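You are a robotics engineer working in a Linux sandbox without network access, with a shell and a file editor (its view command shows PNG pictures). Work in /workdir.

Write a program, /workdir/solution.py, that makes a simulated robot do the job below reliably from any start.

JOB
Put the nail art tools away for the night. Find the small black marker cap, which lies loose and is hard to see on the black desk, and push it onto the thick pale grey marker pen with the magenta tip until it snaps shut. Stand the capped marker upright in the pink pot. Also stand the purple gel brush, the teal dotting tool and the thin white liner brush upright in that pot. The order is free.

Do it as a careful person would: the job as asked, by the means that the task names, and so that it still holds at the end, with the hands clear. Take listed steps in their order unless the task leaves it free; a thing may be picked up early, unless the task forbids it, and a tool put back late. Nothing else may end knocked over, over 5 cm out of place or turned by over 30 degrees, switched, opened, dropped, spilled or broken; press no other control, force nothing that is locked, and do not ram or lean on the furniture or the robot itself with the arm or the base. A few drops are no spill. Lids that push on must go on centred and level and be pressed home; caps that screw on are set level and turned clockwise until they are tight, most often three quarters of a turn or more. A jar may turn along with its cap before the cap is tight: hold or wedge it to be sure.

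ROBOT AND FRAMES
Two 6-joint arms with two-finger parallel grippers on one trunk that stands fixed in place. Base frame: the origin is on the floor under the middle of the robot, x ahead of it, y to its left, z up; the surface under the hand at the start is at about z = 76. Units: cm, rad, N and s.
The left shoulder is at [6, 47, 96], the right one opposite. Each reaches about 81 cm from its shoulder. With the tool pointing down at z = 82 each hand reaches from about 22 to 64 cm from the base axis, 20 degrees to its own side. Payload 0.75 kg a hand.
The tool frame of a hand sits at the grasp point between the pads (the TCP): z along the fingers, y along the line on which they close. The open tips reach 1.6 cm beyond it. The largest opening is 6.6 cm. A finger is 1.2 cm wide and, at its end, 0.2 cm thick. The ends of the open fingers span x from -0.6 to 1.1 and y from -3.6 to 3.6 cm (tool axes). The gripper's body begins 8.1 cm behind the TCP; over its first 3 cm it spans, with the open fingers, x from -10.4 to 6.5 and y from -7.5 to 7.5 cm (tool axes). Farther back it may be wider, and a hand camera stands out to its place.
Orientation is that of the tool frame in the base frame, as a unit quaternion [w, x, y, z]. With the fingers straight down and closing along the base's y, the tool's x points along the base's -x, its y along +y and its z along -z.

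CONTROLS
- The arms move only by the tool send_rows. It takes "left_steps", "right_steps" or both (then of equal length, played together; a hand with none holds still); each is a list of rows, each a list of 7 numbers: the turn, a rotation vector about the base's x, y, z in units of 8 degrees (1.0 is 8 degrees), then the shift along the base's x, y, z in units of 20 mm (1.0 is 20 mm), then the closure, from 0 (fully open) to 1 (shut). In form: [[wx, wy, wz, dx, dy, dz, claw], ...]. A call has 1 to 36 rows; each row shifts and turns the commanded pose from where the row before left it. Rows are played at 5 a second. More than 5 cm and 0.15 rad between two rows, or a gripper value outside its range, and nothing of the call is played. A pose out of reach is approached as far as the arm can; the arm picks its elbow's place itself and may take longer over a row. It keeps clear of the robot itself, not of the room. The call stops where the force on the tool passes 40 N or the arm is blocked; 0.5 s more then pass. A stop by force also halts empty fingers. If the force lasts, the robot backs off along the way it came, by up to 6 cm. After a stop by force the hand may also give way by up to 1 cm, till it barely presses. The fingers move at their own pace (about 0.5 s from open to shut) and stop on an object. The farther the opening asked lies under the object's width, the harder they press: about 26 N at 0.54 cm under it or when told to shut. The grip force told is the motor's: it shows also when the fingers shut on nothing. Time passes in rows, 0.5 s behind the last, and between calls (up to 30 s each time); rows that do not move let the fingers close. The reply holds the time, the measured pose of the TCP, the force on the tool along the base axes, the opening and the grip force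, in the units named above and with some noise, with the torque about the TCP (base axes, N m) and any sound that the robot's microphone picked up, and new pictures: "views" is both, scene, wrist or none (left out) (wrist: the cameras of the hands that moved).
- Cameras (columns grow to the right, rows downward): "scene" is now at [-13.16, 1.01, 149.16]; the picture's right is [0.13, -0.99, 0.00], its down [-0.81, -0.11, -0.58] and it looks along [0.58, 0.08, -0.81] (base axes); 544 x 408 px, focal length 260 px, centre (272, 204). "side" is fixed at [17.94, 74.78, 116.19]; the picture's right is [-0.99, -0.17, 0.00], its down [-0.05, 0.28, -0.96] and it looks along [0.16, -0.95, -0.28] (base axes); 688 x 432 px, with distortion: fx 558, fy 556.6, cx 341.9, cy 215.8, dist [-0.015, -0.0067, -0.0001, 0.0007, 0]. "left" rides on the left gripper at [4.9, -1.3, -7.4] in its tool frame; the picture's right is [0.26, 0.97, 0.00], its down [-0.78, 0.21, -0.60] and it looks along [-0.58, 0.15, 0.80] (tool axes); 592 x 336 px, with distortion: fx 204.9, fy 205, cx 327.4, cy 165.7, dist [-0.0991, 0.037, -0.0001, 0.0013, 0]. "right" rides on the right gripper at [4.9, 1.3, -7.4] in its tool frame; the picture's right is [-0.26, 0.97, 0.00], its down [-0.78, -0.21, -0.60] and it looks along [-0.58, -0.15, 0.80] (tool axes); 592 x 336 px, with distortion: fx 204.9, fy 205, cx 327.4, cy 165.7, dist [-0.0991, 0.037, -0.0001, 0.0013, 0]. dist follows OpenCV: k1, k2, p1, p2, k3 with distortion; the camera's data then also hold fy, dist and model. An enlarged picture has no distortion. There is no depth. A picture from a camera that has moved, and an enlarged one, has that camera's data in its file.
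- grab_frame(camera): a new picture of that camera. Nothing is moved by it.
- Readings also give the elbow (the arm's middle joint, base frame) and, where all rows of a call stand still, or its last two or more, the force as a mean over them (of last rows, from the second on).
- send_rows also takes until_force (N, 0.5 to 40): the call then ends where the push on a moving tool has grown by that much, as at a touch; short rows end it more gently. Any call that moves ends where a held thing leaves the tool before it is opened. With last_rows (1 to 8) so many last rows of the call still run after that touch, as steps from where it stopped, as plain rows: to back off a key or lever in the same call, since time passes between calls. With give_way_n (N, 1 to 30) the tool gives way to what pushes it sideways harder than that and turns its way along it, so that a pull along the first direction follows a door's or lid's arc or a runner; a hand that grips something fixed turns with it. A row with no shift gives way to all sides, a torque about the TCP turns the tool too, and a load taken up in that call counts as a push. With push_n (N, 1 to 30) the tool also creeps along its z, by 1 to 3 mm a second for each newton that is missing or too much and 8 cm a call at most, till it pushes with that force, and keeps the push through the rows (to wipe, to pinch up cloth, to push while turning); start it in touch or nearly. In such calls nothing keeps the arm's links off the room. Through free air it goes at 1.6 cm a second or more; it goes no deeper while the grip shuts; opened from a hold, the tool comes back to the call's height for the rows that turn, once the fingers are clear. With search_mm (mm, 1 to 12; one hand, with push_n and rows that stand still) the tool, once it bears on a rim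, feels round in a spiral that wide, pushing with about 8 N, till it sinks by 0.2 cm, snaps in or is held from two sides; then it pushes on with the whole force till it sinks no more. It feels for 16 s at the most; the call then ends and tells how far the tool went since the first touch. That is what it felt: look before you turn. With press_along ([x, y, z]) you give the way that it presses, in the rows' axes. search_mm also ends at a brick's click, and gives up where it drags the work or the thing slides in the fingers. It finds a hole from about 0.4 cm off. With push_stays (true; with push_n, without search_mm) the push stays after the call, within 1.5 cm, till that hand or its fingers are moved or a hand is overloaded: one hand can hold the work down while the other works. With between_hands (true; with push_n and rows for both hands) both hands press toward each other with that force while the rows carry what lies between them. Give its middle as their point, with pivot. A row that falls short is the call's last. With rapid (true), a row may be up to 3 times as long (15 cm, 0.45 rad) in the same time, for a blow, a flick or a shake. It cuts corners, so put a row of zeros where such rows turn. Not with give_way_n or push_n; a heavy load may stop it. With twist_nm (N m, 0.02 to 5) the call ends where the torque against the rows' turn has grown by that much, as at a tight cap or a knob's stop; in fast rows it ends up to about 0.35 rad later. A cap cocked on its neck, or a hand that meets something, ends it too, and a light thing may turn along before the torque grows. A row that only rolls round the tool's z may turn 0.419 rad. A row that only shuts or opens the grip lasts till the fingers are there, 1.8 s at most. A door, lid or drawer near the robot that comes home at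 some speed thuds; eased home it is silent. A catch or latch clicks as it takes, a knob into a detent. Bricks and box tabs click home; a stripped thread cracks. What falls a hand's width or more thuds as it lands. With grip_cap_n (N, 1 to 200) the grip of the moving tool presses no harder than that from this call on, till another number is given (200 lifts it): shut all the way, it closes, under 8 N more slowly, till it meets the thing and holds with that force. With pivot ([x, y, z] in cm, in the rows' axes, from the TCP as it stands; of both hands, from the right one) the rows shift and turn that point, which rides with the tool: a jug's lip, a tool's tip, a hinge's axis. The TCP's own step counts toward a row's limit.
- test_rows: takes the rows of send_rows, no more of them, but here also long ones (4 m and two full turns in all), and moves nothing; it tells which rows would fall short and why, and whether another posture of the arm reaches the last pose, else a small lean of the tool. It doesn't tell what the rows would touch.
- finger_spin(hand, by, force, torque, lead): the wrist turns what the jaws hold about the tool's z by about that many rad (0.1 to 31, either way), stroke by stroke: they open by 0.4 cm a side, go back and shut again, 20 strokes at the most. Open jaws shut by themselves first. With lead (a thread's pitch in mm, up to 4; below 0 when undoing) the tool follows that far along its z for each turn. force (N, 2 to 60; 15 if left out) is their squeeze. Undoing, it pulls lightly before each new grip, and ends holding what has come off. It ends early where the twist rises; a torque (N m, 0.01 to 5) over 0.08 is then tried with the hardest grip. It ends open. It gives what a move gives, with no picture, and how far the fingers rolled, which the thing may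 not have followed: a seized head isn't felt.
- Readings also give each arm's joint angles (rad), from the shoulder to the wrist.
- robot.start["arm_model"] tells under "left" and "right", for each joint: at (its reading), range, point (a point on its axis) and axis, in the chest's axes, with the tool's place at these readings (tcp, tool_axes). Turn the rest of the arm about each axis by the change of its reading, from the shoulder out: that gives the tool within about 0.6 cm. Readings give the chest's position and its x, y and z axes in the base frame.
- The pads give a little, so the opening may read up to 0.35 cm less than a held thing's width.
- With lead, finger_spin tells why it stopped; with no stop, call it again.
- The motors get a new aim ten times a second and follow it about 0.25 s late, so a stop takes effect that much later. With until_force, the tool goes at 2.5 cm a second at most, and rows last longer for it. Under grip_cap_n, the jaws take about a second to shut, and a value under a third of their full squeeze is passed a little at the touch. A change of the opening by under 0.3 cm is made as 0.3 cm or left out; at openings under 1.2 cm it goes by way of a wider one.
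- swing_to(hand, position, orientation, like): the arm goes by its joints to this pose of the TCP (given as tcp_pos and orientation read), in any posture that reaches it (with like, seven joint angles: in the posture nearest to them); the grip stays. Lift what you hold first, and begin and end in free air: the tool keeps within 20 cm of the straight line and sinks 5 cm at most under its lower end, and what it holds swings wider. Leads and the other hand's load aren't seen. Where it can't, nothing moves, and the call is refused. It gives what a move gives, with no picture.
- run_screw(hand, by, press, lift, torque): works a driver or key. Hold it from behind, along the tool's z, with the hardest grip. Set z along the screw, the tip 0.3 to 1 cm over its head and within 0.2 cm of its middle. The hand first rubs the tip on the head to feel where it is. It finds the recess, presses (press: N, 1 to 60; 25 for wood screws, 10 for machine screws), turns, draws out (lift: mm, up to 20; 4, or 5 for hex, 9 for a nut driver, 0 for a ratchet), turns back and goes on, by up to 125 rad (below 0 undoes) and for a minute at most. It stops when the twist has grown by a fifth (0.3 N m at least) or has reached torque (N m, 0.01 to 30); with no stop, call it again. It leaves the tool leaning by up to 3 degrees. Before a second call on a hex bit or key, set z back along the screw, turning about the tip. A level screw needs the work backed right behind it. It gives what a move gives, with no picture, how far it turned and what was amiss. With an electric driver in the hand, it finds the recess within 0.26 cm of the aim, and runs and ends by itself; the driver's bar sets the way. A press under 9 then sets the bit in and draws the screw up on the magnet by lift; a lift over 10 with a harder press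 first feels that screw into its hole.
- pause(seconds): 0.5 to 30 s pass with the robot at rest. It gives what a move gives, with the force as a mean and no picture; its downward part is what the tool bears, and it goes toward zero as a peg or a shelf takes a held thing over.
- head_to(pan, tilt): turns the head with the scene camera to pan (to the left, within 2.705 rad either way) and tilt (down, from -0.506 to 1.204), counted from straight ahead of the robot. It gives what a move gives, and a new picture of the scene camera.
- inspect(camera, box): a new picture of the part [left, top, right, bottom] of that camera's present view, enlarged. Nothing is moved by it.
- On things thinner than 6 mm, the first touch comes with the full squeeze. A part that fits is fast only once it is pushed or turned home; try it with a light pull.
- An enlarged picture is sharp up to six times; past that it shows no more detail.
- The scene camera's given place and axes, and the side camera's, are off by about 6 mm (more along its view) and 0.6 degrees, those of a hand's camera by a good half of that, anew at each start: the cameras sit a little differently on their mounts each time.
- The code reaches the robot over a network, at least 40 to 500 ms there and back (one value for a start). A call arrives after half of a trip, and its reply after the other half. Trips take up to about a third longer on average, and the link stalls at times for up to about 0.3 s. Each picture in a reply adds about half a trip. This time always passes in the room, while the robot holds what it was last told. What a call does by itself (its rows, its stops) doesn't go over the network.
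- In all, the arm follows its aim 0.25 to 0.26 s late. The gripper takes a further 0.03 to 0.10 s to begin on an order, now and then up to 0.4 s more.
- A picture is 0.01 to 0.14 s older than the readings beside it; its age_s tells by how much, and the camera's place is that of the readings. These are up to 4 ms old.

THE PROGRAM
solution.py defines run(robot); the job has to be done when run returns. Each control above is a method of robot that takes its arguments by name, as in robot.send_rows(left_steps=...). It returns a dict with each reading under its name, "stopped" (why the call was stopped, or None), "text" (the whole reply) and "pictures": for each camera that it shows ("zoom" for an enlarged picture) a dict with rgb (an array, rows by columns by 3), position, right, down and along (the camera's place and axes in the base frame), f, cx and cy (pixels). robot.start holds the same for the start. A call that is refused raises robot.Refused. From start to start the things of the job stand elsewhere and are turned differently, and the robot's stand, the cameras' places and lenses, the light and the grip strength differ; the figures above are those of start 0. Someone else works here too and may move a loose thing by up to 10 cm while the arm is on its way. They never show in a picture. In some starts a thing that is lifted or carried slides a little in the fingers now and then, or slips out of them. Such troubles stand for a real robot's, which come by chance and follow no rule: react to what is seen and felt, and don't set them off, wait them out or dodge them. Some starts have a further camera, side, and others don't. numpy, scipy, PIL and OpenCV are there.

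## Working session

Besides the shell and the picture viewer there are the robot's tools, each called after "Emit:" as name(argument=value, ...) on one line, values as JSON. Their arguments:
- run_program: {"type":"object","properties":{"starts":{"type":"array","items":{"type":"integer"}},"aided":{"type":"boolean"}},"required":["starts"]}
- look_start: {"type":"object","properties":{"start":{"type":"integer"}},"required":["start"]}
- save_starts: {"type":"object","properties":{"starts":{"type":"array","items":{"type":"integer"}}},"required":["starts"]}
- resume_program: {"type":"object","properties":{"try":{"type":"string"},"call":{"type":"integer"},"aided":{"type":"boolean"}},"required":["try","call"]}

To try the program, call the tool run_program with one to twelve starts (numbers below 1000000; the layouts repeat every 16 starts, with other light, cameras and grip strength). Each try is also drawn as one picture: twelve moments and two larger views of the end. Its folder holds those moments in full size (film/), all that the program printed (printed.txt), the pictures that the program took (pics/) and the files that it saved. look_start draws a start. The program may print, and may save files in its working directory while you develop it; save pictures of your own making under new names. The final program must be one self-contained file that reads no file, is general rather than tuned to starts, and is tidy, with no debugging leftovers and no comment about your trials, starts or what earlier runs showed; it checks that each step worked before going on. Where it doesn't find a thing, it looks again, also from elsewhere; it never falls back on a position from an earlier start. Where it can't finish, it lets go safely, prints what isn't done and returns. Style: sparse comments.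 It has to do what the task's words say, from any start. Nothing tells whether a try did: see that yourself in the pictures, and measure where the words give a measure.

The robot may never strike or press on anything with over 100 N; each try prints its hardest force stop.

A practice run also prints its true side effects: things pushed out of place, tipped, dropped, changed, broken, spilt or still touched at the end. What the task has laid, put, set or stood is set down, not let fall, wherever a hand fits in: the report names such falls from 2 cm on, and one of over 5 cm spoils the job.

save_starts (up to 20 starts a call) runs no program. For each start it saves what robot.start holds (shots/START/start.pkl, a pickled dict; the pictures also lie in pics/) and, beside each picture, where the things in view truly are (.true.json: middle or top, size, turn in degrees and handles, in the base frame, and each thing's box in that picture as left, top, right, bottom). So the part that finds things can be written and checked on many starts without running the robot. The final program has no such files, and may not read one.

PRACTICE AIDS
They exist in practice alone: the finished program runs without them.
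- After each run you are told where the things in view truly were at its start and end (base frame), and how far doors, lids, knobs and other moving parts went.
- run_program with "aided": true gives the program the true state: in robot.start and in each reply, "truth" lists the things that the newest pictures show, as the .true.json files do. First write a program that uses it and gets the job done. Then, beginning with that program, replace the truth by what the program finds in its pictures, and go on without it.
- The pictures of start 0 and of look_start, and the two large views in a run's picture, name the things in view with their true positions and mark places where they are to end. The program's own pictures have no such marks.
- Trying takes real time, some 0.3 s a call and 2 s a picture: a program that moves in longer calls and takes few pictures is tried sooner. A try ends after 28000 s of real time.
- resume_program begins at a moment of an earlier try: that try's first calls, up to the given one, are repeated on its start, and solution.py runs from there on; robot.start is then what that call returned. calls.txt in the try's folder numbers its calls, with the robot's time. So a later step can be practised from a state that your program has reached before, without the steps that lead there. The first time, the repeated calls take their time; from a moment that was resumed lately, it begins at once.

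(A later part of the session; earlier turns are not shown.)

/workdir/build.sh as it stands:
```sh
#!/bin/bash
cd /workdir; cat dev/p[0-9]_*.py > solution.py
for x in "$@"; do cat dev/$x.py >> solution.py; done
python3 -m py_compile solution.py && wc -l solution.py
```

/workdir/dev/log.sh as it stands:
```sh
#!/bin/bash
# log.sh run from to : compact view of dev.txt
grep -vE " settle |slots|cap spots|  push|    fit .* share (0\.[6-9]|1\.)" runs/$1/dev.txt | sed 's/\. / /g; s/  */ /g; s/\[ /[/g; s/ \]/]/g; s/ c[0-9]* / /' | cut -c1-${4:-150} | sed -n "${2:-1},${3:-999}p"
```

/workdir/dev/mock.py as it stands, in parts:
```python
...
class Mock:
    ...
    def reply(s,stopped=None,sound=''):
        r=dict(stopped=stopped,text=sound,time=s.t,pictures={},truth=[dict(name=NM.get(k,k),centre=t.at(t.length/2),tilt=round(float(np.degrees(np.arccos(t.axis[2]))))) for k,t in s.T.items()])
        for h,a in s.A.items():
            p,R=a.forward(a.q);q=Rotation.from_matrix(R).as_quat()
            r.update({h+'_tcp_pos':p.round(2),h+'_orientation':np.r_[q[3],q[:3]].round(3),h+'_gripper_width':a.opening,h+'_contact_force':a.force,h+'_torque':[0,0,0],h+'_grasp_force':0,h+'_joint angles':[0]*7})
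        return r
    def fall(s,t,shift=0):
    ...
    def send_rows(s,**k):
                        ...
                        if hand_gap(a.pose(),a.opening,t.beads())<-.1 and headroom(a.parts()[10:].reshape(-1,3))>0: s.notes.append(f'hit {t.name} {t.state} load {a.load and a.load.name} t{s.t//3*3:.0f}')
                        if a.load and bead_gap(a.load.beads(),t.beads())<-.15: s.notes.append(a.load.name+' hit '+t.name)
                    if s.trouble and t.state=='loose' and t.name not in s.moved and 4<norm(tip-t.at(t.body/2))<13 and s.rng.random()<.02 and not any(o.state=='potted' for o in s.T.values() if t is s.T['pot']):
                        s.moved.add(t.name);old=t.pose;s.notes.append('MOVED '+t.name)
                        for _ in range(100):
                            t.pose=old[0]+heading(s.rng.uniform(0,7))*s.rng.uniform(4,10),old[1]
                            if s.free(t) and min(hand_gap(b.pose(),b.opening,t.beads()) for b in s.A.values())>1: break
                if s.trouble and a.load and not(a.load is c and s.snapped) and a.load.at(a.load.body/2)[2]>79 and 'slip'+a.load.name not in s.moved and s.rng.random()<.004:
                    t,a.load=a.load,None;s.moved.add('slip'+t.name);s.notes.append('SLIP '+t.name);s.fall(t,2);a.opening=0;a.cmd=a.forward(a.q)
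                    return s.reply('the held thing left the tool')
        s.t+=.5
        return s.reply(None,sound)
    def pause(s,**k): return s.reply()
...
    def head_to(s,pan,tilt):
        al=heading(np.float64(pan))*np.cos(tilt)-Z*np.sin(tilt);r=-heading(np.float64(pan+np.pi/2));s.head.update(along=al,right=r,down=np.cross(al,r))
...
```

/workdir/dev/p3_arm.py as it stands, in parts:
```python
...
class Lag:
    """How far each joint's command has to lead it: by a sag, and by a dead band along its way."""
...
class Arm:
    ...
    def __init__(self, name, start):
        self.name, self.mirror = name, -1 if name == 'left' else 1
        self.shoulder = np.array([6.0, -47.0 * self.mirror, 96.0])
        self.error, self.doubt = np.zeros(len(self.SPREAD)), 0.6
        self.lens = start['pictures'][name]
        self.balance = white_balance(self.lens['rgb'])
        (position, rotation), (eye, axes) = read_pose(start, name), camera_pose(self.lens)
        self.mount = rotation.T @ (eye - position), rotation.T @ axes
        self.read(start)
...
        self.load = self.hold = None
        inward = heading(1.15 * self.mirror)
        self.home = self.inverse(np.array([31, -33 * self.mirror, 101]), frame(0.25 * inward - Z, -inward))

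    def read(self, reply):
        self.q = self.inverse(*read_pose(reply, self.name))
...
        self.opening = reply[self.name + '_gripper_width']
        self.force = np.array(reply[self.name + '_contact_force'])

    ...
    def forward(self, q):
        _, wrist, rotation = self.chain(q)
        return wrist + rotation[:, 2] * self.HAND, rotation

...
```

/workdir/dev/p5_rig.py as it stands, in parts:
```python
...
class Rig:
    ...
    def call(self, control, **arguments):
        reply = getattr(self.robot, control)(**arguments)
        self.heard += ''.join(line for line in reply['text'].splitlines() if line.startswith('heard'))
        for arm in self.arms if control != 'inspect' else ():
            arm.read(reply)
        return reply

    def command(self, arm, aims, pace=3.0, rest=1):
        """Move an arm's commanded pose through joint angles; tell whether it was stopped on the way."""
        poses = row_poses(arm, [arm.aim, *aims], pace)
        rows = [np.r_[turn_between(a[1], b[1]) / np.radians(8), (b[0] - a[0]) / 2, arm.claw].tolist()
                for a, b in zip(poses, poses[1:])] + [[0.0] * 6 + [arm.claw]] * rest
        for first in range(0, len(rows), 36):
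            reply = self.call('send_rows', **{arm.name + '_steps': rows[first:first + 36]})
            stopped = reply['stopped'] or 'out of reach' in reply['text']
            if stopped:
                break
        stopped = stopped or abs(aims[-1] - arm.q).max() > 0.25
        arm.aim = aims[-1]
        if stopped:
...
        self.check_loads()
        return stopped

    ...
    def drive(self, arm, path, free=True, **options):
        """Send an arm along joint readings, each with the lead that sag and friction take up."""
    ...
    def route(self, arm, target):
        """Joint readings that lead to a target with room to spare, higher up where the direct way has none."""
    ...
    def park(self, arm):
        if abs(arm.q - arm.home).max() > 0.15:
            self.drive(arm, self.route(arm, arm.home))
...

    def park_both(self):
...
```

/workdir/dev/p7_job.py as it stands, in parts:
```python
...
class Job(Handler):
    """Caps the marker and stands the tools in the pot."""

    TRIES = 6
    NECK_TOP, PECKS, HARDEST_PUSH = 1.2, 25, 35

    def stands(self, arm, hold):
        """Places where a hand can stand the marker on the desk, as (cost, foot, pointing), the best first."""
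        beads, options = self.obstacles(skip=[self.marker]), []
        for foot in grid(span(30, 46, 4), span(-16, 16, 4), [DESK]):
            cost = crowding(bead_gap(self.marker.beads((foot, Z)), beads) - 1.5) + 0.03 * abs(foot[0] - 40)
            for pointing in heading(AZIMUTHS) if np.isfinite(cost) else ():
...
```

```bash
cd /workdir; grep -E "PROBE|SWING|PULL|STOP|SOUND|Error|sight_mouth" runs/018_start11/dev.txt | cut -c1-420
```

```text
PROBE before [  6. -16.  -3. -19. -10.  15.]
SWING 1.0999999999999943 [ 0. -2. -5. -1. -0.  1.] time: 207.0 | left_tcp_pos: [37.97, -2.88, 84.62] | left_orientation: [-0.381, -0.581, 0.606, -0.387] | left_contact_force: [1.0, 0.1, 2.6] | left_torque: [0.03, -0.09, 0.02] | left_gripper_width: 1.06 | left_gra
PROBE swung [ -0. -27.  -5.   3.  -2.  -1.]
SWING 1.0999999999999943 [ -1. -30. -21.  -3.  11.  12.] time: 216.5 | left_tcp_pos: [37.96, -2.89, 84.62] | left_orientation: [-0.382, -0.581, 0.606, -0.386] | left_contact_force: [1.5, -0.1, 3.4] | left_torque: [0.05, -0.03, 0.01] | left_gripper_width: 1.06 | left_gr
PROBE swung up [ -0. -26.  -7.   5.  -3.   2.]
[23-25] t232 c0 sight_mouth True [-0.18 -0.01  1.42] F [-8. -9.  1.] w 1.09 true [-0.2  0.   1.5] tilt 1 0
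[30-32] t244 c0 sight_mouth True [-0.09 -0.07  1.59] F [ 8.  9. -4.] w 1.09 true [-0.1 -0.1  1.6] tilt 1 0
[38-40] t257 c0 sight_mouth True [-0.13 -0.19  1.43] F [16. 16. -3.] w 1.09 true [-0.1 -0.2  1.5] tilt 1 0
[44-46] t268 c0 sight_mouth True [-0.11 -0.18  1.5 ] F [ 9.  9. -5.] w 1.09 true [-0.1 -0.2  1.6] tilt 1 0
[47-49] t272 c0 sight_mouth True [0.02 0.02 0.67] F [-6. -6.  4.] w 1.09 true [0.  0.  0.7] tilt 1 0
  SOUND 54 heard: snap
  STOP 57 stopped in row 8 (right hand): the held thing left the tool; the commanded pose is now the measured one
PULL stopped in row 8 (right hand): the held thing left the tool; the commanded pose is now the measured one time: 287.5 | left_tcp_pos: [37.69, -3.05, 84.61] | left_orientation: [-0.383, -0.579, 0.608, -0.386] | left_contact_force: [-2.3, 2.2, -0.4] | left_torque: [-0.1, 0.01, 0.0] | left_gripper_width: 1.06 | left_grasp_force: 33.2 | left_joint angles: [0.782, 0.728, 0.0, 1.649, 1.824, 0.752, 0.796] | left_elbow: [
PROBE after slip [  1. -11.   5.  -2.  -2.   2.]
SWING 1.099999999999966 [-2. -5. -1.  3.  0. -3.] time: 299.7 | left_tcp_pos: [37.71, -3.07, 84.62] | left_orientation: [-0.382, -0.578, 0.609, -0.386] | left_contact_force: [-0.6, 0.5, -0.9] | left_torque: [-0.14, 0.05, -0.03] | left_gripper_width: 1.06 | left_
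PROBE swung [  0. -25.  -8.   2.  -1.   2.]
```

```bash
cd /workdir && python3 - <<'E'
import sys; sys.path.insert(0,'dev'); from ed import *
sub('p5_rig.py', """        arm.aim, arm.lag = (arm.q, Lag()) if stopped else (aims[-1], arm.lag)
""", """        arm.aim = aims[-1]
        if stopped:
            arm.aim, arm.lag, arm.aim_known = arm.q, Lag(), False
""")
sub('p5_rig.py', """            self.drive(arm, self.route(arm, arm.home))
""", """            self.drive(arm, self.route(arm, arm.home))
        if not arm.aim_known:
            position, rotation = arm.forward(arm.home)
            orientation = np.roll(Rotation.from_matrix(rotation).as_quat(), 1)
            self.call('swing_to', hand=arm.name, position=position.tolist(), orientation=orientation.tolist(), like=arm.angles)
            arm.aim, arm.lag, arm.aim_known = arm.home, Lag(), True
""")
sub('p3_arm.py', "self.aim, self.lag, self.claw = self.q, Lag(), 0.0", "self.aim, self.lag, self.aim_known, self.claw = self.q, Lag(), True, 0.0")
sub('p3_arm.py', """        self.opening = reply[self.name + '_gripper_width']
""", """        self.angles = [float(angle) for angle in reply[self.name + '_joint angles']]
        self.opening = reply[self.name + '_gripper_width']
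""")
sub('mock.py', "h+'_grasp_force':0}", "h+'_grasp_force':0,h+'_joint angles':[0]*7}")
sub('mock.py', "s.fall(t,2);a.opening=0\n", "s.fall(t,2);a.opening=0;a.cmd=a.forward(a.q)\n")
sub('mock.py', "    def pause(s,**k): return s.reply()\n", """    def pause(s,**k): return s.reply()
    def swing_to(s,hand,position,orientation,like):
        a=s.A[hand];a.cmd=np.array(position),Rotation.from_quat(np.roll(orientation,-1)).as_matrix();return s.send_rows(**{hand+'_steps':[[0]*6+[1 if a.load else 1-a.opening/6.6]]})
""")
E
./build.sh state debug && (timeout 560 python3 dev/mock.py 1 2 5 > /tmp/m1.txt 2>&1 & timeout 560 python3 dev/mock.py 1 13 8 > /tmp/m2.txt 2>&1; wait; cat /tmp/m1.txt /tmp/m2.txt)
```

```text
1801 solution.py
Setback: the marker is not where it was.
Setback: the marker slipped out.
Setback: the marker has to be moved first.
Setback: the gel brush slipped out.
Setback: the gel brush has to be moved first.
The marker is capped and all four tools stand in the pot.
2 OK 529 ['MOVED cap', 'MOVED marker', 'MOVED liner brush', 'SLIP marker', 'SLIP gel brush', 'MOVED pot', 'gel brush hit pot', 'gel brush hit cap', 'MOVED dotting tool', 'gel brush hit dotting tool', 'MOVED gel brush', 'marker hit pot']
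Setback: the marker is not under the hand.
Setback: the cap is not under the hand.
Setback: the cap slipped out.
Setback: the cap is not where it was.
Setback: the marker slipped out.
Setback: the cap is not where it was.
Not done: cap the marker, stand the marker in the pot.
5 FAIL 531 ['MOVED marker', 'MOVED gel brush', 'MOVED pot', 'MOVED liner brush', 'MOVED cap', 'MOVED dotting tool', 'hit dotting tool loose load None t216', 'SLIP cap', 'hit dotting tool potted load None t315', 'hit dotting tool potted load None t318', 'SLIP marker']
Setback: the marker is not under the hand.
Setback: the cap is not where it was.
Setback: the marker slipped out.
Setback: the gel brush has to be moved first.
Setback: the gel brush slipped out.
Setback: the gel brush has to be moved first.
Setback: the cap has to be moved first.
Setback: the marker has to be moved first.
Setback: the cap slipped out.
Not done: cap the marker, stand the marker in the pot.
13 FAIL 481 ['MOVED marker', 'MOVED gel brush', 'MOVED cap', 'MOVED pot', 'SLIP marker', 'SLIP gel brush', 'MOVED dotting tool', 'SLIP cap', 'hit gel brush potted load None t468', 'hit gel brush potted load None t471']
The marker is capped and all four tools stand in the pot.
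8 OK 330 ['MOVED liner brush', 'MOVED gel brush', 'MOVED dotting tool', 'MOVED pot', 'hit dotting tool potted load liner brush t312', 'hit dotting tool potted load liner brush t315']
```

```bash
cd /workdir && sed -i 's/    TRIES = 6/    TRIES = 9/' dev/p7_job.py && ./build.sh state debug
```

```text
1801 solution.py
```

Emit:
run_program(starts=[17,18,19,20,21,22], aided=true)

```text
start 17: the program ran to its end; ended at 370 s after 166 calls; force stops 0; side effects: none; picture: runs/019_start17/film.png
truly, at the start (base frame, cm): marker pen middle [39.1, 0.0, 76.6], turned -90.0 degrees; brush pot middle [51.9, 0.6, 79.8], turned -139.0 degrees; gel brush middle [30.9, 8.0, 76.4], turned -90.0 degrees; dotting tool middle [30.7, -14.0, 76.4], turned -90.0 degrees; liner brush middle [45.7, 12.0, 76.4], turned -90.0 degrees; marker cap middle [45.0, -13.0, 77.1], turned -90.0 degrees; gel polish box lid middle [61.4, -30.8, 77.9], turned to -0.0 degrees (shut 0.0, open 150.0); gel polish box middle [61.6, -30.7, 76.9], turned -72.0 degrees
truly, at the end (base frame, cm): marker pen middle [39.1, 0.0, 76.6], turned -90.0 degrees; brush pot middle [51.9, 0.6, 79.8], turned -139.0 degrees; gel brush middle [54.4, 0.8, 83.2], turned -7.0 degrees; dotting tool middle [52.4, -1.8, 83.5], turned 14.0 degrees; liner brush middle [49.4, 0.6, 83.5], turned -77.0 degrees; marker cap middle [45.0, -13.0, 77.1], turned -90.0 degrees; gel polish bottle middle [54.5, -52.7, 78.0], turned -46.0 degrees; gel polish box lid middle [61.4, -30.8, 77.9], turned to -0.0 degrees (shut 0.0, open 150.0); gel polish box middle [61.6, -30.7, 76.9], turned -72.0 degrees; swatch stick middle [57.0, -52.9, 76.2], turned -64.0 degrees; brush cap middle [56.6, -58.6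, 76.8], turned 16.0 degrees; mixing cup middle [67.9, -28.8, 76.8], turned -90.0 degrees
truly, parts that move: gel polish box lid turns from 0 (shut) to 150 (open) degrees: -0 at the start, -0 to -0 on the way, -0 at the end; nail tip case lid turns from 0 (shut) to 115 (open) degrees: -0 at the start, -0 to -0 on the way, -0 at the end
Setback: the cap cannot be reached.
Setback: the cap cannot be reached.
Setback: the cap cannot be reached.
Setback: the dotting tool is not under the hand.
The liner brush was let go inside the pot, but is hidden there.
Setback: the cap cannot be reached.
Setback: the cap cannot be reached.
Setback: the cap cannot be reached.
Setback: the cap cannot be reached.
Setback: the cap cannot be reached.
Setback: the cap cannot be reached.
Not done: cap the marker, stand the marker in the pot.

start 18: the program ran to its end; ended at 447 s after 255 calls; force stops 0; side effects: none; picture: runs/019_start18/film.png
truly, at the start (base frame, cm): marker pen middle [39.1, 5.0, 76.6], turned -90.0 degrees; brush pot middle [53.2, -6.5, 79.8], turned 163.0 degrees; gel brush middle [30.9, 13.0, 76.4], turned -90.0 degrees; dotting tool middle [30.7, -9.0, 76.4], turned -90.0 degrees; liner brush middle [45.7, 17.0, 76.4], turned -90.0 degrees; marker cap middle [45.0, -8.0, 77.1], turned -90.0 degrees; gel polish box lid middle [61.4, -25.8, 77.9], turned to -0.0 degrees (shut 0.0, open 150.0); gel polish box middle [61.6, -25.7, 76.9], turned -72.0 degrees; mixing cup middle [67.9, -23.8, 76.8], turned -90.0 degrees
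truly, at the end (base frame, cm): marker pen middle [55.2, -6.0, 82.3], turned 40.0 degrees; brush pot middle [53.2, -6.5, 79.8], turned 163.0 degrees; gel brush middle [50.8, -5.8, 83.3], turned -59.0 degrees; dotting tool middle [52.9, -9.0, 83.5], turned 28.0 degrees; liner brush middle [54.1, -4.2, 83.6], turned -49.0 degrees; gel polish bottle middle [54.5, -47.7, 78.0], turned -46.0 degrees; swatch stick middle [57.0, -47.9, 76.2], turned -64.0 degrees; gel polish box lid middle [61.4, -25.8, 77.9], turned to -0.0 degrees (shut 0.0, open 150.0); gel polish box middle [61.6, -25.7, 76.9], turned -72.0 degrees; marker cap middle [56.2, -5.7, 87.6], turned 22.0 degrees; brush cap middle [56.6, -53.6, 76.8], turned 16.0 degrees
truly, parts that move: gel polish box lid turns from 0 (shut) to 150 (open) degrees: -0 at the start, -0 to -0 on the way, -0 at the end; nail tip case lid turns from 0 (shut) to 115 (open) degrees: -0 at the start, -0 to -0 on the way, -0 at the end
The marker is capped and all four tools stand in the pot.

start 19: the program ran to its end; ended at 478 s after 221 calls; force stops 0; side effects: none; picture: runs/019_start19/film.png
truly, at the start (base frame, cm): marker pen middle [39.1, -5.0, 76.6], turned -90.0 degrees; brush pot middle [54.2, 0.9, 79.8], turned 56.0 degrees; gel brush middle [30.9, 3.0, 76.4], turned -90.0 degrees; dotting tool middle [30.7, -19.0, 76.4], turned -90.0 degrees; liner brush middle [45.7, 7.0, 76.4], turned -90.0 degrees; marker cap middle [45.0, -18.0, 77.1], turned -90.0 degrees
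truly, at the end (base frame, cm): marker pen middle [56.0, 0.1, 82.3], turned 72.0 degrees; brush pot middle [54.2, 0.9, 79.8], turned 56.0 degrees; gel brush middle [54.6, 3.3, 83.3], turned 10.0 degrees; dotting tool middle [52.0, -0.3, 83.5], turned 81.0 degrees; liner brush middle [52.4, 2.7, 83.5], turned 8.0 degrees; gel polish box lid middle [61.4, -35.8, 77.9], turned to -0.0 degrees (shut 0.0, open 150.0); gel polish box middle [61.6, -35.7, 76.9], turned -72.0 degrees; gel polish bottle middle [54.5, -57.7, 78.0], turned -46.0 degrees; marker cap middle [57.1, -0.4, 87.5], turned 66.0 degrees; mixing cup middle [67.9, -33.9, 76.8], turned -90.0 degrees
truly, parts that move: gel polish box lid turns from 0 (shut) to 150 (open) degrees: -0 at the start, -0 to -0 on the way, -0 at the end; nail tip case lid turns from 0 (shut) to 115 (open) degrees: -0 at the start, -0 to -0 on the way, -0 at the end
The marker is capped and all four tools stand in the pot.

start 20: the program ran to its end; ended at 419 s after 229 calls; force stops 0; side effects: none; picture: runs/019_start20/film.png
truly, at the start (base frame, cm): marker pen middle [39.1, 0.0, 76.6], turned -90.0 degrees; brush pot middle [53.6, -2.2, 79.8], turned -3.0 degrees; gel brush middle [30.9, 8.0, 76.4], turned -90.0 degrees; dotting tool middle [30.7, -14.0, 76.4], turned -90.0 degrees; liner brush middle [45.7, 12.0, 76.4], turned -90.0 degrees; marker cap middle [45.0, -13.0, 77.1], turned -90.0 degrees; gel polish box lid middle [61.4, -30.8, 77.9], turned to -0.0 degrees (shut 0.0, open 150.0); gel polish box middle [61.6, -30.7, 76.9], turned -72.0 degrees
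truly, at the end (base frame, cm): marker pen middle [55.3, -3.2, 82.3], turned 81.0 degrees; brush pot middle [53.6, -2.2, 79.8], turned -3.0 degrees; gel brush middle [54.7, 0.0, 83.3], turned 11.0 degrees; dotting tool middle [51.6, -0.6, 83.5], turned 99.0 degrees; liner brush middle [52.3, -4.3, 83.5], turned -2.0 degrees; gel polish box lid middle [61.4, -30.8, 77.9], turned to -0.0 degrees (shut 0.0, open 150.0); gel polish bottle middle [54.5, -52.7, 78.0], turned -46.0 degrees; gel polish box middle [61.6, -30.7, 76.9], turned -72.0 degrees; marker cap middle [56.4, -3.6, 87.5], turned 69.0 degrees; swatch stick middle [57.0, -52.9, 76.2], turned -64.0 degrees; brush cap middle [56.6, -58.6, 76.8], turned 16.0 degrees
truly, parts that move: gel polish box lid turns from 0 (shut) to 150 (open) degrees: -0 at the start, -0 to -0 on the way, -0 at the end; nail tip case lid turns from 0 (shut) to 115 (open) degrees: -0 at the start, -0 to -0 on the way, -0 at the end
The marker is capped and all four tools stand in the pot.

start 21: the program ran to its end; ended at 437 s after 221 calls; force stops 0; side effects: none; picture: runs/019_start21/film.png
truly, at the start (base frame, cm): marker pen middle [39.1, 5.0, 76.6], turned -90.0 degrees; brush pot middle [51.6, 3.0, 79.8], turned 72.0 degrees; gel brush middle [30.9, 13.0, 76.4], turned -90.0 degrees; dotting tool middle [30.7, -9.0, 76.4], turned -90.0 degrees; liner brush middle [45.7, 17.0, 76.4], turned -90.0 degrees; marker cap middle [45.0, -8.0, 77.1], turned -90.0 degrees
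truly, at the end (base frame, cm): marker pen middle [53.6, 3.3, 82.3], turned 106.0 degrees; brush pot middle [51.6, 3.0, 79.8], turned 72.0 degrees; gel brush middle [52.2, 0.6, 83.3], turned -7.0 degrees; dotting tool middle [52.4, 5.4, 83.5], turned 27.0 degrees; liner brush middle [50.2, 1.0, 83.6], turned -9.0 degrees; gel polish bottle middle [54.5, -47.7, 78.0], turned -46.0 degrees; swatch stick middle [57.0, -47.9, 76.2], turned -64.0 degrees; gel polish box lid middle [61.4, -25.8, 77.9], turned to -0.0 degrees (shut 0.0, open 150.0); gel polish box middle [61.6, -25.7, 76.9], turned -72.0 degrees; brush cap middle [56.6, -53.6, 76.8], turned 16.0 degrees; marker cap middle [54.7, 3.2, 87.5], turned 49.0 degrees
truly, parts that move: gel polish box lid turns from 0 (shut) to 150 (open) degrees: -0 at the start, -0 to -0 on the way, -0 at the end; nail tip case lid turns from 0 (shut) to 115 (open) degrees: -0 at the start, -0 to -0 on the way, -0 at the end
The marker is capped and all four tools stand in the pot.

start 22: the program ran to its end; ended at 467 s after 238 calls; force stops 0; side effects: none; picture: runs/019_start22/film.png
truly, at the start (base frame, cm): marker pen middle [39.1, -5.0, 76.6], turned -90.0 degrees; brush pot middle [53.9, -1.0, 79.8], turned -20.0 degrees; gel brush middle [30.9, 3.0, 76.4], turned -90.0 degrees; dotting tool middle [30.7, -19.0, 76.4], turned -90.0 degrees; liner brush middle [45.7, 7.0, 76.4], turned -90.0 degrees; marker cap middle [45.0, -18.0, 77.1], turned -90.0 degrees
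truly, at the end (base frame, cm): marker pen middle [55.8, -1.7, 82.3], turned 70.0 degrees; brush pot middle [53.9, -1.0, 79.8], turned -20.0 degrees; gel brush middle [54.3, 1.4, 83.3], turned 102.0 degrees; dotting tool middle [51.6, 0.0, 83.5], turned 81.0 degrees; liner brush middle [53.8, -3.6, 83.6], turned 42.0 degrees; gel polish box lid middle [61.4, -35.8, 77.9], turned to -0.0 degrees (shut 0.0, open 150.0); gel polish box middle [61.6, -35.7, 76.9], turned -72.0 degrees; gel polish bottle middle [54.5, -57.7, 78.0], turned -46.0 degrees; swatch stick middle [57.0, -57.9, 76.2], turned -64.0 degrees; marker cap middle [57.1, -1.9, 87.5], turned -54.0 degrees
truly, parts that move: gel polish box lid turns from 0 (shut) to 150 (open) degrees: -0 at the start, -0 to -0 on the way, -0 at the end; nail tip case lid turns from 0 (shut) to 115 (open) degrees: -0 at the start, -0 to -0 on the way, -0 at the end
Setback: the gel brush is not under the hand.
The marker is capped and all four tools stand in the pot.
```

```bash
cd /workdir && ls && wc -l dev/p*.py && dev/log.sh 019_start17 | head -80
```

```text
__pycache__
build.sh
dev
mont.py
pics
runs
shots
solution.py
start0
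v
   81 dev/p1_core.py
  527 dev/p2_vision.py
  221 dev/p3_arm.py
   48 dev/p4_cal.py
  193 dev/p5_rig.py
  173 dev/p6_find.py
  437 dev/p7_job.py
   65 dev/pnp.py
   16 dev/probe.py
 1761 total
[4-4] t8 locate True [0.96 0.96] pot [53.66 2.51 79.75] ax [0 0 1.] d [1.76 1.91 -0.05] tilt 0
[4-4] t8 locate True [0.65 0.64] marker [40.67 1.93 76.58] ax [-1 -0 0.] d [1.57 1.93 -0.02] tilt 90
[4-4] t8 locate True [0.9 0.87] gel brush [32.55 10 76.4] ax [-1 0 0.] d [1.65 2 0] tilt 90
[4-4] t8 locate True [0.92 0.89] dotting tool [32.1 -12.12 76.4] ax [-1 -0.01 0] d [1.4 1.88 0] tilt 90
[4-4] t8 locate True [0.62 0.61] liner brush [47.76 14.07 76.4] ax [-1 -0 0.] d [2.06 2.07 0] tilt 90
[0-36] t110 calibrate 
left [0.88 0.66 0.33 -2.39 0.04 0.54] [-0.04 0.28 0.25] [-0.37 -0.22 0.08]
right [-0.45 0.2 0.5 2.26 0.13 -1.1] [0.06 0.2 0.15] [-0.12 -0.45 0.66]
marker [38.62 0.53 76.58] ax [-1 0 0.] d [-0.48 0.53 -0.02] tilt 90
gel brush [30.59 8.46 76.4] ax [-1 0 0.] d [-0.31 0.46 0] tilt 90
dotting tool [30.43 -13.3 76.4] ax [-1 0 0.] d [-0.27 0.7 0] tilt 90
liner brush [45.13 12.38 76.4] ax [-1 0 0.] d [-0.57 0.38 0] tilt 90
[37-37] t110 locate True [0.96 0.96] pot [51.21 1.08 79.75] ax [0 0 1.] d [-0.69 0.48 -0.05] tilt 0
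[45-45] t129 locate False [0.47 0.44] cap
[49-49] t141 locate False [0.63 0.53] cap
 fit cap share 0.45 x [-0.06 -0.19 0.11]
[54-54] t156 locate True [0.69 0.69] cap [52.4 4.41 76.61] ax [0.99 -0.11 0] d [7.4 17.41 -0.49] tilt 0
[37-54] t156 find_cap cap [52.4 4.41 76.61] ax [0.99 -0.11 0] d [7.4 17.41 -0.49] tilt 0
[54-54] t156 plan_capping 0 
[56-56] t162 locate True [0.96 0.96] pot [51.21 1.08 79.75] ax [0 0 1.] d [-0.69 0.48 -0.05] tilt 0
[56-56] t162 plan_capping 0 
[57-57] t162 locate True [0.96 0.96] pot [51.21 1.09 79.75] ax [0 0 1.] d [-0.69 0.49 -0.05] tilt 0
[57-57] t162 plan_capping 0 
[58-58] t162 locate True [0.96 0.96] pot [51.21 1.09 79.75] ax [0 0 1.] d [-0.69 0.49 -0.05] tilt 0
[62-62] t173 locate True [0.9 0.69] gel brush [30.53 8.39 76.4] ax [-1 0 0.] d [-0.37 0.39 0] tilt 90
[67-68] t184 grip left 0 -> 0.69
[58-69] t186 take left gel brush [30.4 8.19 80.19] ax [-1 0.01 0] d [-0.5 0.49 -0.01] tilt 90 grasp [9.2 0.22 0] hold [-8.72 0 3.32] [0.98 -0 -0.22]
[73-74] t196 check_hold 0.14 gel brush [53.49 0.92 92.25] ax [0.2 0.01 0.98] d [-0.41 0.42 -0.15] tilt 11 hold [-8.63 0.07 3.41] [0.97 -0.01 -0.23]
[74-74] t196 locate True [0.91 0.91] pot [51.36 1.09 79.75] ax [0 0 1.] d [-0.54 0.49 -0.05] tilt 0
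[80-80] t205 locate True [0.79 0.47] pot [51.23 0.9 79.75] ax [0 0 1.] d [-0.67 0.3 -0.05] tilt 0
[80-82] t211 let_go left potted
[87-87] t218 locate True [0.7 0.7] pot [51.26 1.14 79.75] ax [0 0 1.] d [-0.64 0.54 -0.05] tilt 0
[87-87] t218 locate_in_pot True [0.91 0.88] gel brush [53.84 1.42 83.29] ax [0.29 -0 0.96] d [-0.56 0.62 0.09] tilt 18 butt [0.5 0.3] lean 17
[88-88] t218 locate True [0.93 0.92] pot [51.21 1.08 79.75] ax [0 0 1.] d [-0.69 0.48 -0.05] tilt 0
[92-92] t230 locate True [0.93 0.79] dotting tool [30.36 -13.41 76.4] ax [-1 -0 0.] d [-0.34 0.59 0] tilt 90
 fit dotting tool share 0.00 x [0 0 0.]
[88-95] take TROUBLE the dotting tool is not under the hand
[99-99] t243 locate True [0.93 0.88] pot [51.21 1.08 79.75] ax [0 0 1.] d [-0.69 0.48 -0.05] tilt 0
[99-99] t243 locate True [0.92 0.91] dotting tool [37.37 -9.33 76.4] ax [-1 -0.01 0] d [-0.43 0.67 0] tilt 90
[103-103] t251 locate True [0.93 0.93] dotting tool [37.28 -9.4 76.4] ax [-1 -0 0.] d [-0.52 0.6 0] tilt 90
[107-108] t260 grip right 0 -> 0.69
[99-109] t263 take right dotting tool [37.1 -9.47 80.08] ax [-1 -0 0.01] d [-0.5 0.53 -0.02] tilt 89 grasp [9.2 0.38 0.05] hold [-8.21 0 4.75] [0.93 0
[112-113] t270 check_hold 0.16 dotting tool [51.77 -1.18 91.93] ax [0.04 -0.18 0.98] d [-0.43 0.52 0.03] tilt 11 hold [-8.2 0.08 4.84] [0.92 -0.01 -0.
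[113-113] t270 locate True [0.92 0.92] pot [51.59 1.12 79.75] ax [0 0 1.] d [-0.31 0.52 -0.05] tilt 0
[119-119] t280 locate True [0.73 0.73] pot [51.4 1.27 79.75] ax [0 0 1.] d [-0.5 0.67 -0.05] tilt 0
[119-121] t287 let_go right potted
[126-126] t294 locate True [0.68 0.68] pot [51.28 1.12 79.75] ax [0 0 1.] d [-0.62 0.52 -0.05] tilt 0
[126-126] t294 locate_in_pot True [0.75 0.64] gel brush [53.86 1.4 83.29] ax [0.29 -0 0.96] d [-0.54 0.6 0.09] tilt 18 butt [0.5 0.3] lean 17
[126-126] t294 locate_in_pot True [0.81 0.74] dotting tool [51.85 -1.33 83.56] ax [0.05 -0.22 0.97] d [-0.55 0.47 0.06] tilt 15 butt [0.23 -0.86] lean
[127-127] t294 locate True [0.87 0.84] pot [51.2 1.07 79.75] ax [0 0 1.] d [-0.7 0.47 -0.05] tilt 0
[131-131] t305 locate True [0.58 0.5] liner brush [45.09 12.35 76.4] ax [-1 -0 0.] d [-0.61 0.35 0] tilt 90
[135-136] t314 grip left 0 -> 0.69
[127-137] t316 take left liner brush [44.81 12.43 80.23] ax [-1 0.01 -0] d [-0.79 0.43 0.03] tilt 90 grasp [9.2 0.38 -0.05] hold [-8.19 0 4.85] [0.93 
[140-141] t323 check_hold 0.44 liner brush [49.04 0.78 92.04] ax [-0.19 -0.01 0.98] d [-0.36 0.68 -0.26] tilt 11 hold [-8.59 0.15 4.96] [0.93 -0.01 -0
 fit pot share 0.58 x [0.03 0.11]
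[141-141] t323 locate True [0.72 0.36] pot [51.54 1.36 79.75] ax [0 0 1.] d [-0.36 0.76 -0.05] tilt 0
[146-146] t332 locate True [0.78 0.39] pot [51.27 1.07 79.75] ax [0 0 1.] d [-0.63 0.47 -0.05] tilt 0
[146-148] t338 let_go left potted
[153-153] t346 locate True [0.68 0.68] pot [51.27 1.12 79.75] ax [0 0 1.] d [-0.63 0.52 -0.05] tilt 0
[153-153] t346 locate_in_pot True [0.62 0.63] gel brush [53.87 1.42 83.28] ax [0.3 -0 0.95] d [-0.53 0.62 0.08] tilt 18 butt [0.47 0.31] lean 17
[153-153] t346 locate_in_pot True [0.87 0.79] dotting tool [51.81 -1.34 83.56] ax [0.04 -0.22 0.97] d [-0.59 0.46 0.06] tilt 15 butt [0.23 -0.83] lean
[153-153] t346 locate_in_pot False [0.38 0.31] liner brush
[159-159] t364 locate_in_pot False [0.36 0.2] liner brush
[160-160] t364 locate False [0.74 0.64] liner brush
[161-161] t364 locate True [0.87 0.85] pot [51.21 1.07 79.75] ax [0 0 1.] d [-0.69 0.47 -0.05] tilt 0
[161-161] t364 plan_capping 0 
[162-162] t364 locate True [0.86 0.86] pot [51.22 1.07 79.75] ax [0 0 1.] d [-0.68 0.47 -0.05] tilt 0
[162-162] t364 plan_capping 0 
[163-163] t364 locate True [0.86 0.86] pot [51.21 1.07 79.75] ax [0 0 1.] d [-0.69 0.47 -0.05] tilt 0
[163-163] t364 plan_capping 0 
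[164-164] t364 locate True [0.87 0.84] pot [51.2 1.08 79.75] ax [0 0 1.] d [-0.7 0.48 -0.05] tilt 0
[164-164] t364 plan_capping 0 
[165-165] t364 locate True [0.87 0.51] pot [51.21 1.07 79.75] ax [0 0 1.] d [-0.69 0.47 -0.05] tilt 0
[165-165] t364 plan_capping 0 
[166-166] t364 locate True [0.86 0.84] pot [51.22 1.07 79.75] ax [0 0 1.] d [-0.68 0.47 -0.05] tilt 0
[166-166] t364 plan_capping 0 
calls 166 time 363.6 cpu 40.333967756
```

```bash
cd /workdir && cat dev/p1_core.py dev/p6_find.py
```

```text
"""Cap the marker and stand it, with the three thin nail art tools, in the pink pot.

Lengths are in cm, angles in rad, poses are (position, rotation matrix) in the base frame.
"""
import contextlib
import functools
import itertools

import cv2
import numpy as np
from scipy import ndimage
from scipy.optimize import least_squares
from scipy.spatial.transform import Rotation

DESK = 76.0
STAND_EDGE, STAND_TOP = 18.3, 84.5
DESK_AREA = ((20.0, 64.0), (-42.0, 42.0))
X, Y, Z = np.eye(3)
SIDES = ('left', 'right')


class Trouble(Exception):
    """A step did not work out."""


# ---------------------------------------------------------------- geometry

def norm(v):
    return np.linalg.norm(v, axis=-1)


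def unit(v):
    v = np.asarray(v, float)
    return v / np.maximum(norm(v), 1e-9)[..., None]


def dot(a, b):
    return (a * b).sum(-1)


def turn(vector):
    return Rotation.from_rotvec(vector).as_matrix()


def turn_between(a, b):
    return Rotation.from_matrix(b @ a.T).as_rotvec()


def about_z(a):
    c, s = np.cos(a), np.sin(a)
    return np.array([[c, -s, 0], [s, c, 0], [0, 0, 1.0]])


def about_y(a):
    c, s = np.cos(a), np.sin(a)
    return np.array([[c, 0, s], [0, 1.0, 0], [-s, 0, c]])


def heading(a):
    return np.stack([np.cos(a), np.sin(a), np.zeros_like(a, float)], -1)


def bearing(v):
    return np.arctan2(v[..., 1], v[..., 0])


def frame(z, x):
    """Rotation with the given z axis and its x axis as near to x as can be."""
    z = unit(z)
    y = unit(np.cross(z, x))
    return np.stack([np.cross(y, z), y, z], 1)


def grid(*axes):
    return np.stack(np.meshgrid(*axes, indexing='ij'), -1).reshape(-1, len(axes))


def span(low, high, step):
    return np.linspace(low, high, max(2, int(round((high - low) / step)) + 1))


class Scout(Rig):
    """Calibrates the cameras and keeps track of the things."""

    LEAST_SCORE = 0.66
    MIDDLE = np.array([42, 0, DESK])

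    def __init__(self, robot):
        super().__init__(robot)
        self.calibrated, self.overviews = False, []

    def survey(self):
        return self.look(self.head, grid((24, 60), (-36, 36), [DESK]), 0)

    def vacant(self, thing, pose):
        """Whether no other thing is known to be at that place."""
        if thing is self.pot:
            return True
        points = pose[0] + np.outer([0.45, 0.7, 0.95], pose[1]) * thing.body
        on_desk = not thing.is_rod or pose[1][2] < 0.5
        if on_desk and self.pot.state == 'loose' and norm((points[0] - self.pot.base)[:2]) < self.pot.radius:
            return False
        beads = self.obstacles(skip=[thing, self.pot, self.cap])
        return max(bead_gap(np.r_[point, 0][None], beads) for point in points) > 0.5 * thing.radius

    def mistaken(self, thing, views, score, pose):
        """Whether another rod of the same colour fits that place better."""
        rivals = [rod for rod in self.rods if rod.colour == thing.colour and rod is not thing]
        middle = pose[0] + pose[1] * thing.body / 2
        return any(other > score and norm(base + axis * 5 - middle) < 2
                   for rod in rivals for other, (base, axis) in spot(rod, views, middle[:2], 1.5, 2))

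    def locate(self, thing, views, centre=MIDDLE, reach=50):
        """Find and measure a thing on the desk in these views; tell whether it was there."""
        for score, pose in spot(thing, views, centre[:2], reach)[:2]:
            if score > self.LEAST_SCORE and self.vacant(thing, pose) and not self.mistaken(thing, views, score, pose):
                before, thing.pose, thing.state = thing.base, pose, 'loose'
                measure(thing, views)
                for rod in self.rods:
                    if thing is self.pot and rod.state == 'potted':
                        rod.base = rod.base + thing.base - before
                return True
        return False

    def locate_in_pot(self, rod, views):
        least = 0.4 if rod.state == 'potted' else 0.56
        for score, pose in spot_in_pot(rod, self.pot, views):
            if score > least and self.vacant(rod, pose):
                rod.pose, rod.state = pose, 'potted'
                return True
        return False

    def follow_pot(self, views):
        """Measure the pot again, in wider pictures if it has left its place; tell how far it has moved."""
        pot, before = self.pot, self.pot.base
        if not self.locate(pot, views, before, 2) and missing(pot, views):
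            if not self.locate(pot, [self.look(view.camera, before, 17) for view in views], before, 14):
                raise Trouble('the pot is not where it was')
        return norm(pot.base - before)

    def viewpoints(self, arm, target, count, distance):
        """Joint readings, unlike each other, from which a hand's camera has a clear view of a point."""
        rng, beads, options = np.random.default_rng(1), self.obstacles(arm), []
        screen = self.pot.beads() if self.pot.state == 'loose' and target[2] < DESK + 3 and distance < 20 else None
        for tilt, azimuth, roll, far in rng.uniform([0, -np.pi, -np.pi, 0.83], [1.0, np.pi, np.pi, 1.18], (900, 4)):
            sight = heading(azimuth) * np.sin(tilt) - Z * np.cos(tilt)
            rotation, eye = frame(sight, heading(roll)) @ about_y(0.3), target - sight * distance * far
            q = arm.joints((eye - rotation @ arm.mount[0], rotation))
            if arm.strain(q) < 0.5 and self.room(arm, q, beads) > 4:
                if screen is None or bead_gap(np.c_[np.linspace(eye, target, 12)[:-2], np.zeros(10)], screen) > 1.2:
                    options.append(q)
        options = np.reshape(options, (-1, 6))
        chosen = [options[norm(options - arm.q).argmin()]] if len(options) else []
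        for _ in range(min(count, len(options)) - 1):
            apart = norm((options[:, None] - chosen) * [3, 2, 2, 1.5, 2, 0.5]).min(1)
            chosen.append(options[apart.argmax()])
        return sorted(chosen, key=lambda q: -q[5])

    def views_of(self, target, distance, margin):
        """Pictures of a point from two sides, taken by the nearer hand."""
        arm = self.arms[int(target[1] < 0)]
        self.park(self.other(arm))
        views = []
        for q in self.viewpoints(arm, target, 2, distance):
            self.drive(arm, self.route(arm, q), rest=3)
            views.append(self.look(arm, target, margin))
        return views

    def calibrate(self):
        """Work out the errors of both arms and all cameras from the rods as they lie."""
        self.park_both()
        self.head = Head(self.call('head_to', pan=0.0, tilt=0.93)['pictures']['scene'])
        view = self.survey()
        for thing in [self.pot] + self.rods:
            self.locate(thing, [view])
        rods = [rod for rod in self.rods if rod.state == 'loose']
        if len(rods) < 2:
            raise Trouble('the tools were not found')
        views, sightings = [view], [Edges(view, rod, rod.pose, 0.1) for rod in rods]
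        middle = np.mean([rod.at(rod.body / 2) for rod in rods], 0)
        for arm in self.arms:
            size = np.tile(arm.lens['rgb'].shape[1::-1], 2)
            for k, q in enumerate(self.viewpoints(arm, middle - Y * arm.mirror * 3, 7, 25.5)):
                self.drive(arm, self.route(arm, q), rest=3)
                views.append(self.picture(arm, size * [0.185, 0, 0.895, 0.71]))
                sightings += filter(None, (sight_rod(views[-1], rod, 4.5 if k < 2 else 2) for rod in rods))
                if k < 3:
                    adjust(sightings, 20)
                    adjust(sightings, 4)
            self.park(arm)
            arm.doubt = 0.15
        adjust(sightings, 3)
        adjust([Edges(view, rod, rod.pose, 0.15) for view in views for rod in rods])
        self.calibrated, self.overviews = True, views[1:]

    def take_stock(self):
        """See from the head where the pot and the loose tools are now."""
        view = self.survey()
        for rod in self.rods:
            if rod.state == 'loose' and missing(rod, [view]):
                rod.state = 'lost'
        if not self.locate(self.pot, [view]):
            self.pot.state = 'lost'
            self.find(self.pot)
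        for rod in self.rods:
            if rod.state == 'lost':
                self.locate(rod, [view])

    def sweep(self, thing):
        """Views from the hands of one part of the desk after another, from where a thing was last seen."""
        last = self.MIDDLE if thing.base is None else thing.base
        for target in sorted(grid((29, 42, 55), (-25, -8, 8, 25), [DESK]), key=lambda target: norm(target - last)):
            views = self.views_of(target, 25, 13)
            if views:
                yield views, target, 13

    def find(self, thing):
        """Look for a lost thing, from the head and then from the hands."""
        if thing.state != 'lost':
            return
        if thing is self.cap:
            return self.find_cap()
        near_pot = thing.is_rod and thing.base is not None and norm((thing.base - self.pot.base)[:2]) < self.pot.radius + 4
        if near_pot and self.look_in_pot(thing):
            return
        for views, centre, reach in self.sweep(thing):
            if self.locate(thing, views, centre, reach):
                return
        raise Trouble(f'the {thing.name} is not to be seen')

    def find_cap(self):
        """Go and look closely at the dark spots on the desk, the likeliest first."""
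        cap, tried = self.cap, []
        tiles = [self.look(self.head, (x, y, DESK), 0) for x in (33, 50) for y in (-14, 14)]
        first, self.overviews = (self.overviews + tiles, self.MIDDLE, 50), []
        for views, centre, reach in itertools.chain([first], self.sweep(cap)):
            spots = [pose[0] + pose[1] for score, pose in spot(cap, views, centre[:2], reach, 8) if score > 0.35 and self.vacant(cap, pose)]
            for place in spots[:6 if reach > 20 else 2]:
                if all(norm(place - other) > 1.5 for other in tried):
                    tried.append(place)
                    close = self.views_of(place, 16, 3)
                    if close and self.locate(cap, close, place, 2.5):
                        return
        raise Trouble('the cap is not to be seen')

    def view_of_pot(self, camera):
        return self.look(camera, self.pot.at(np.array([0, 15])), 8)

    def look_in_pot(self, rod):
        views = self.views_of(self.pot.at(8), 24, 10)
        self.park_both()
        return self.locate_in_pot(rod, views + [self.view_of_pot(self.head)])
```

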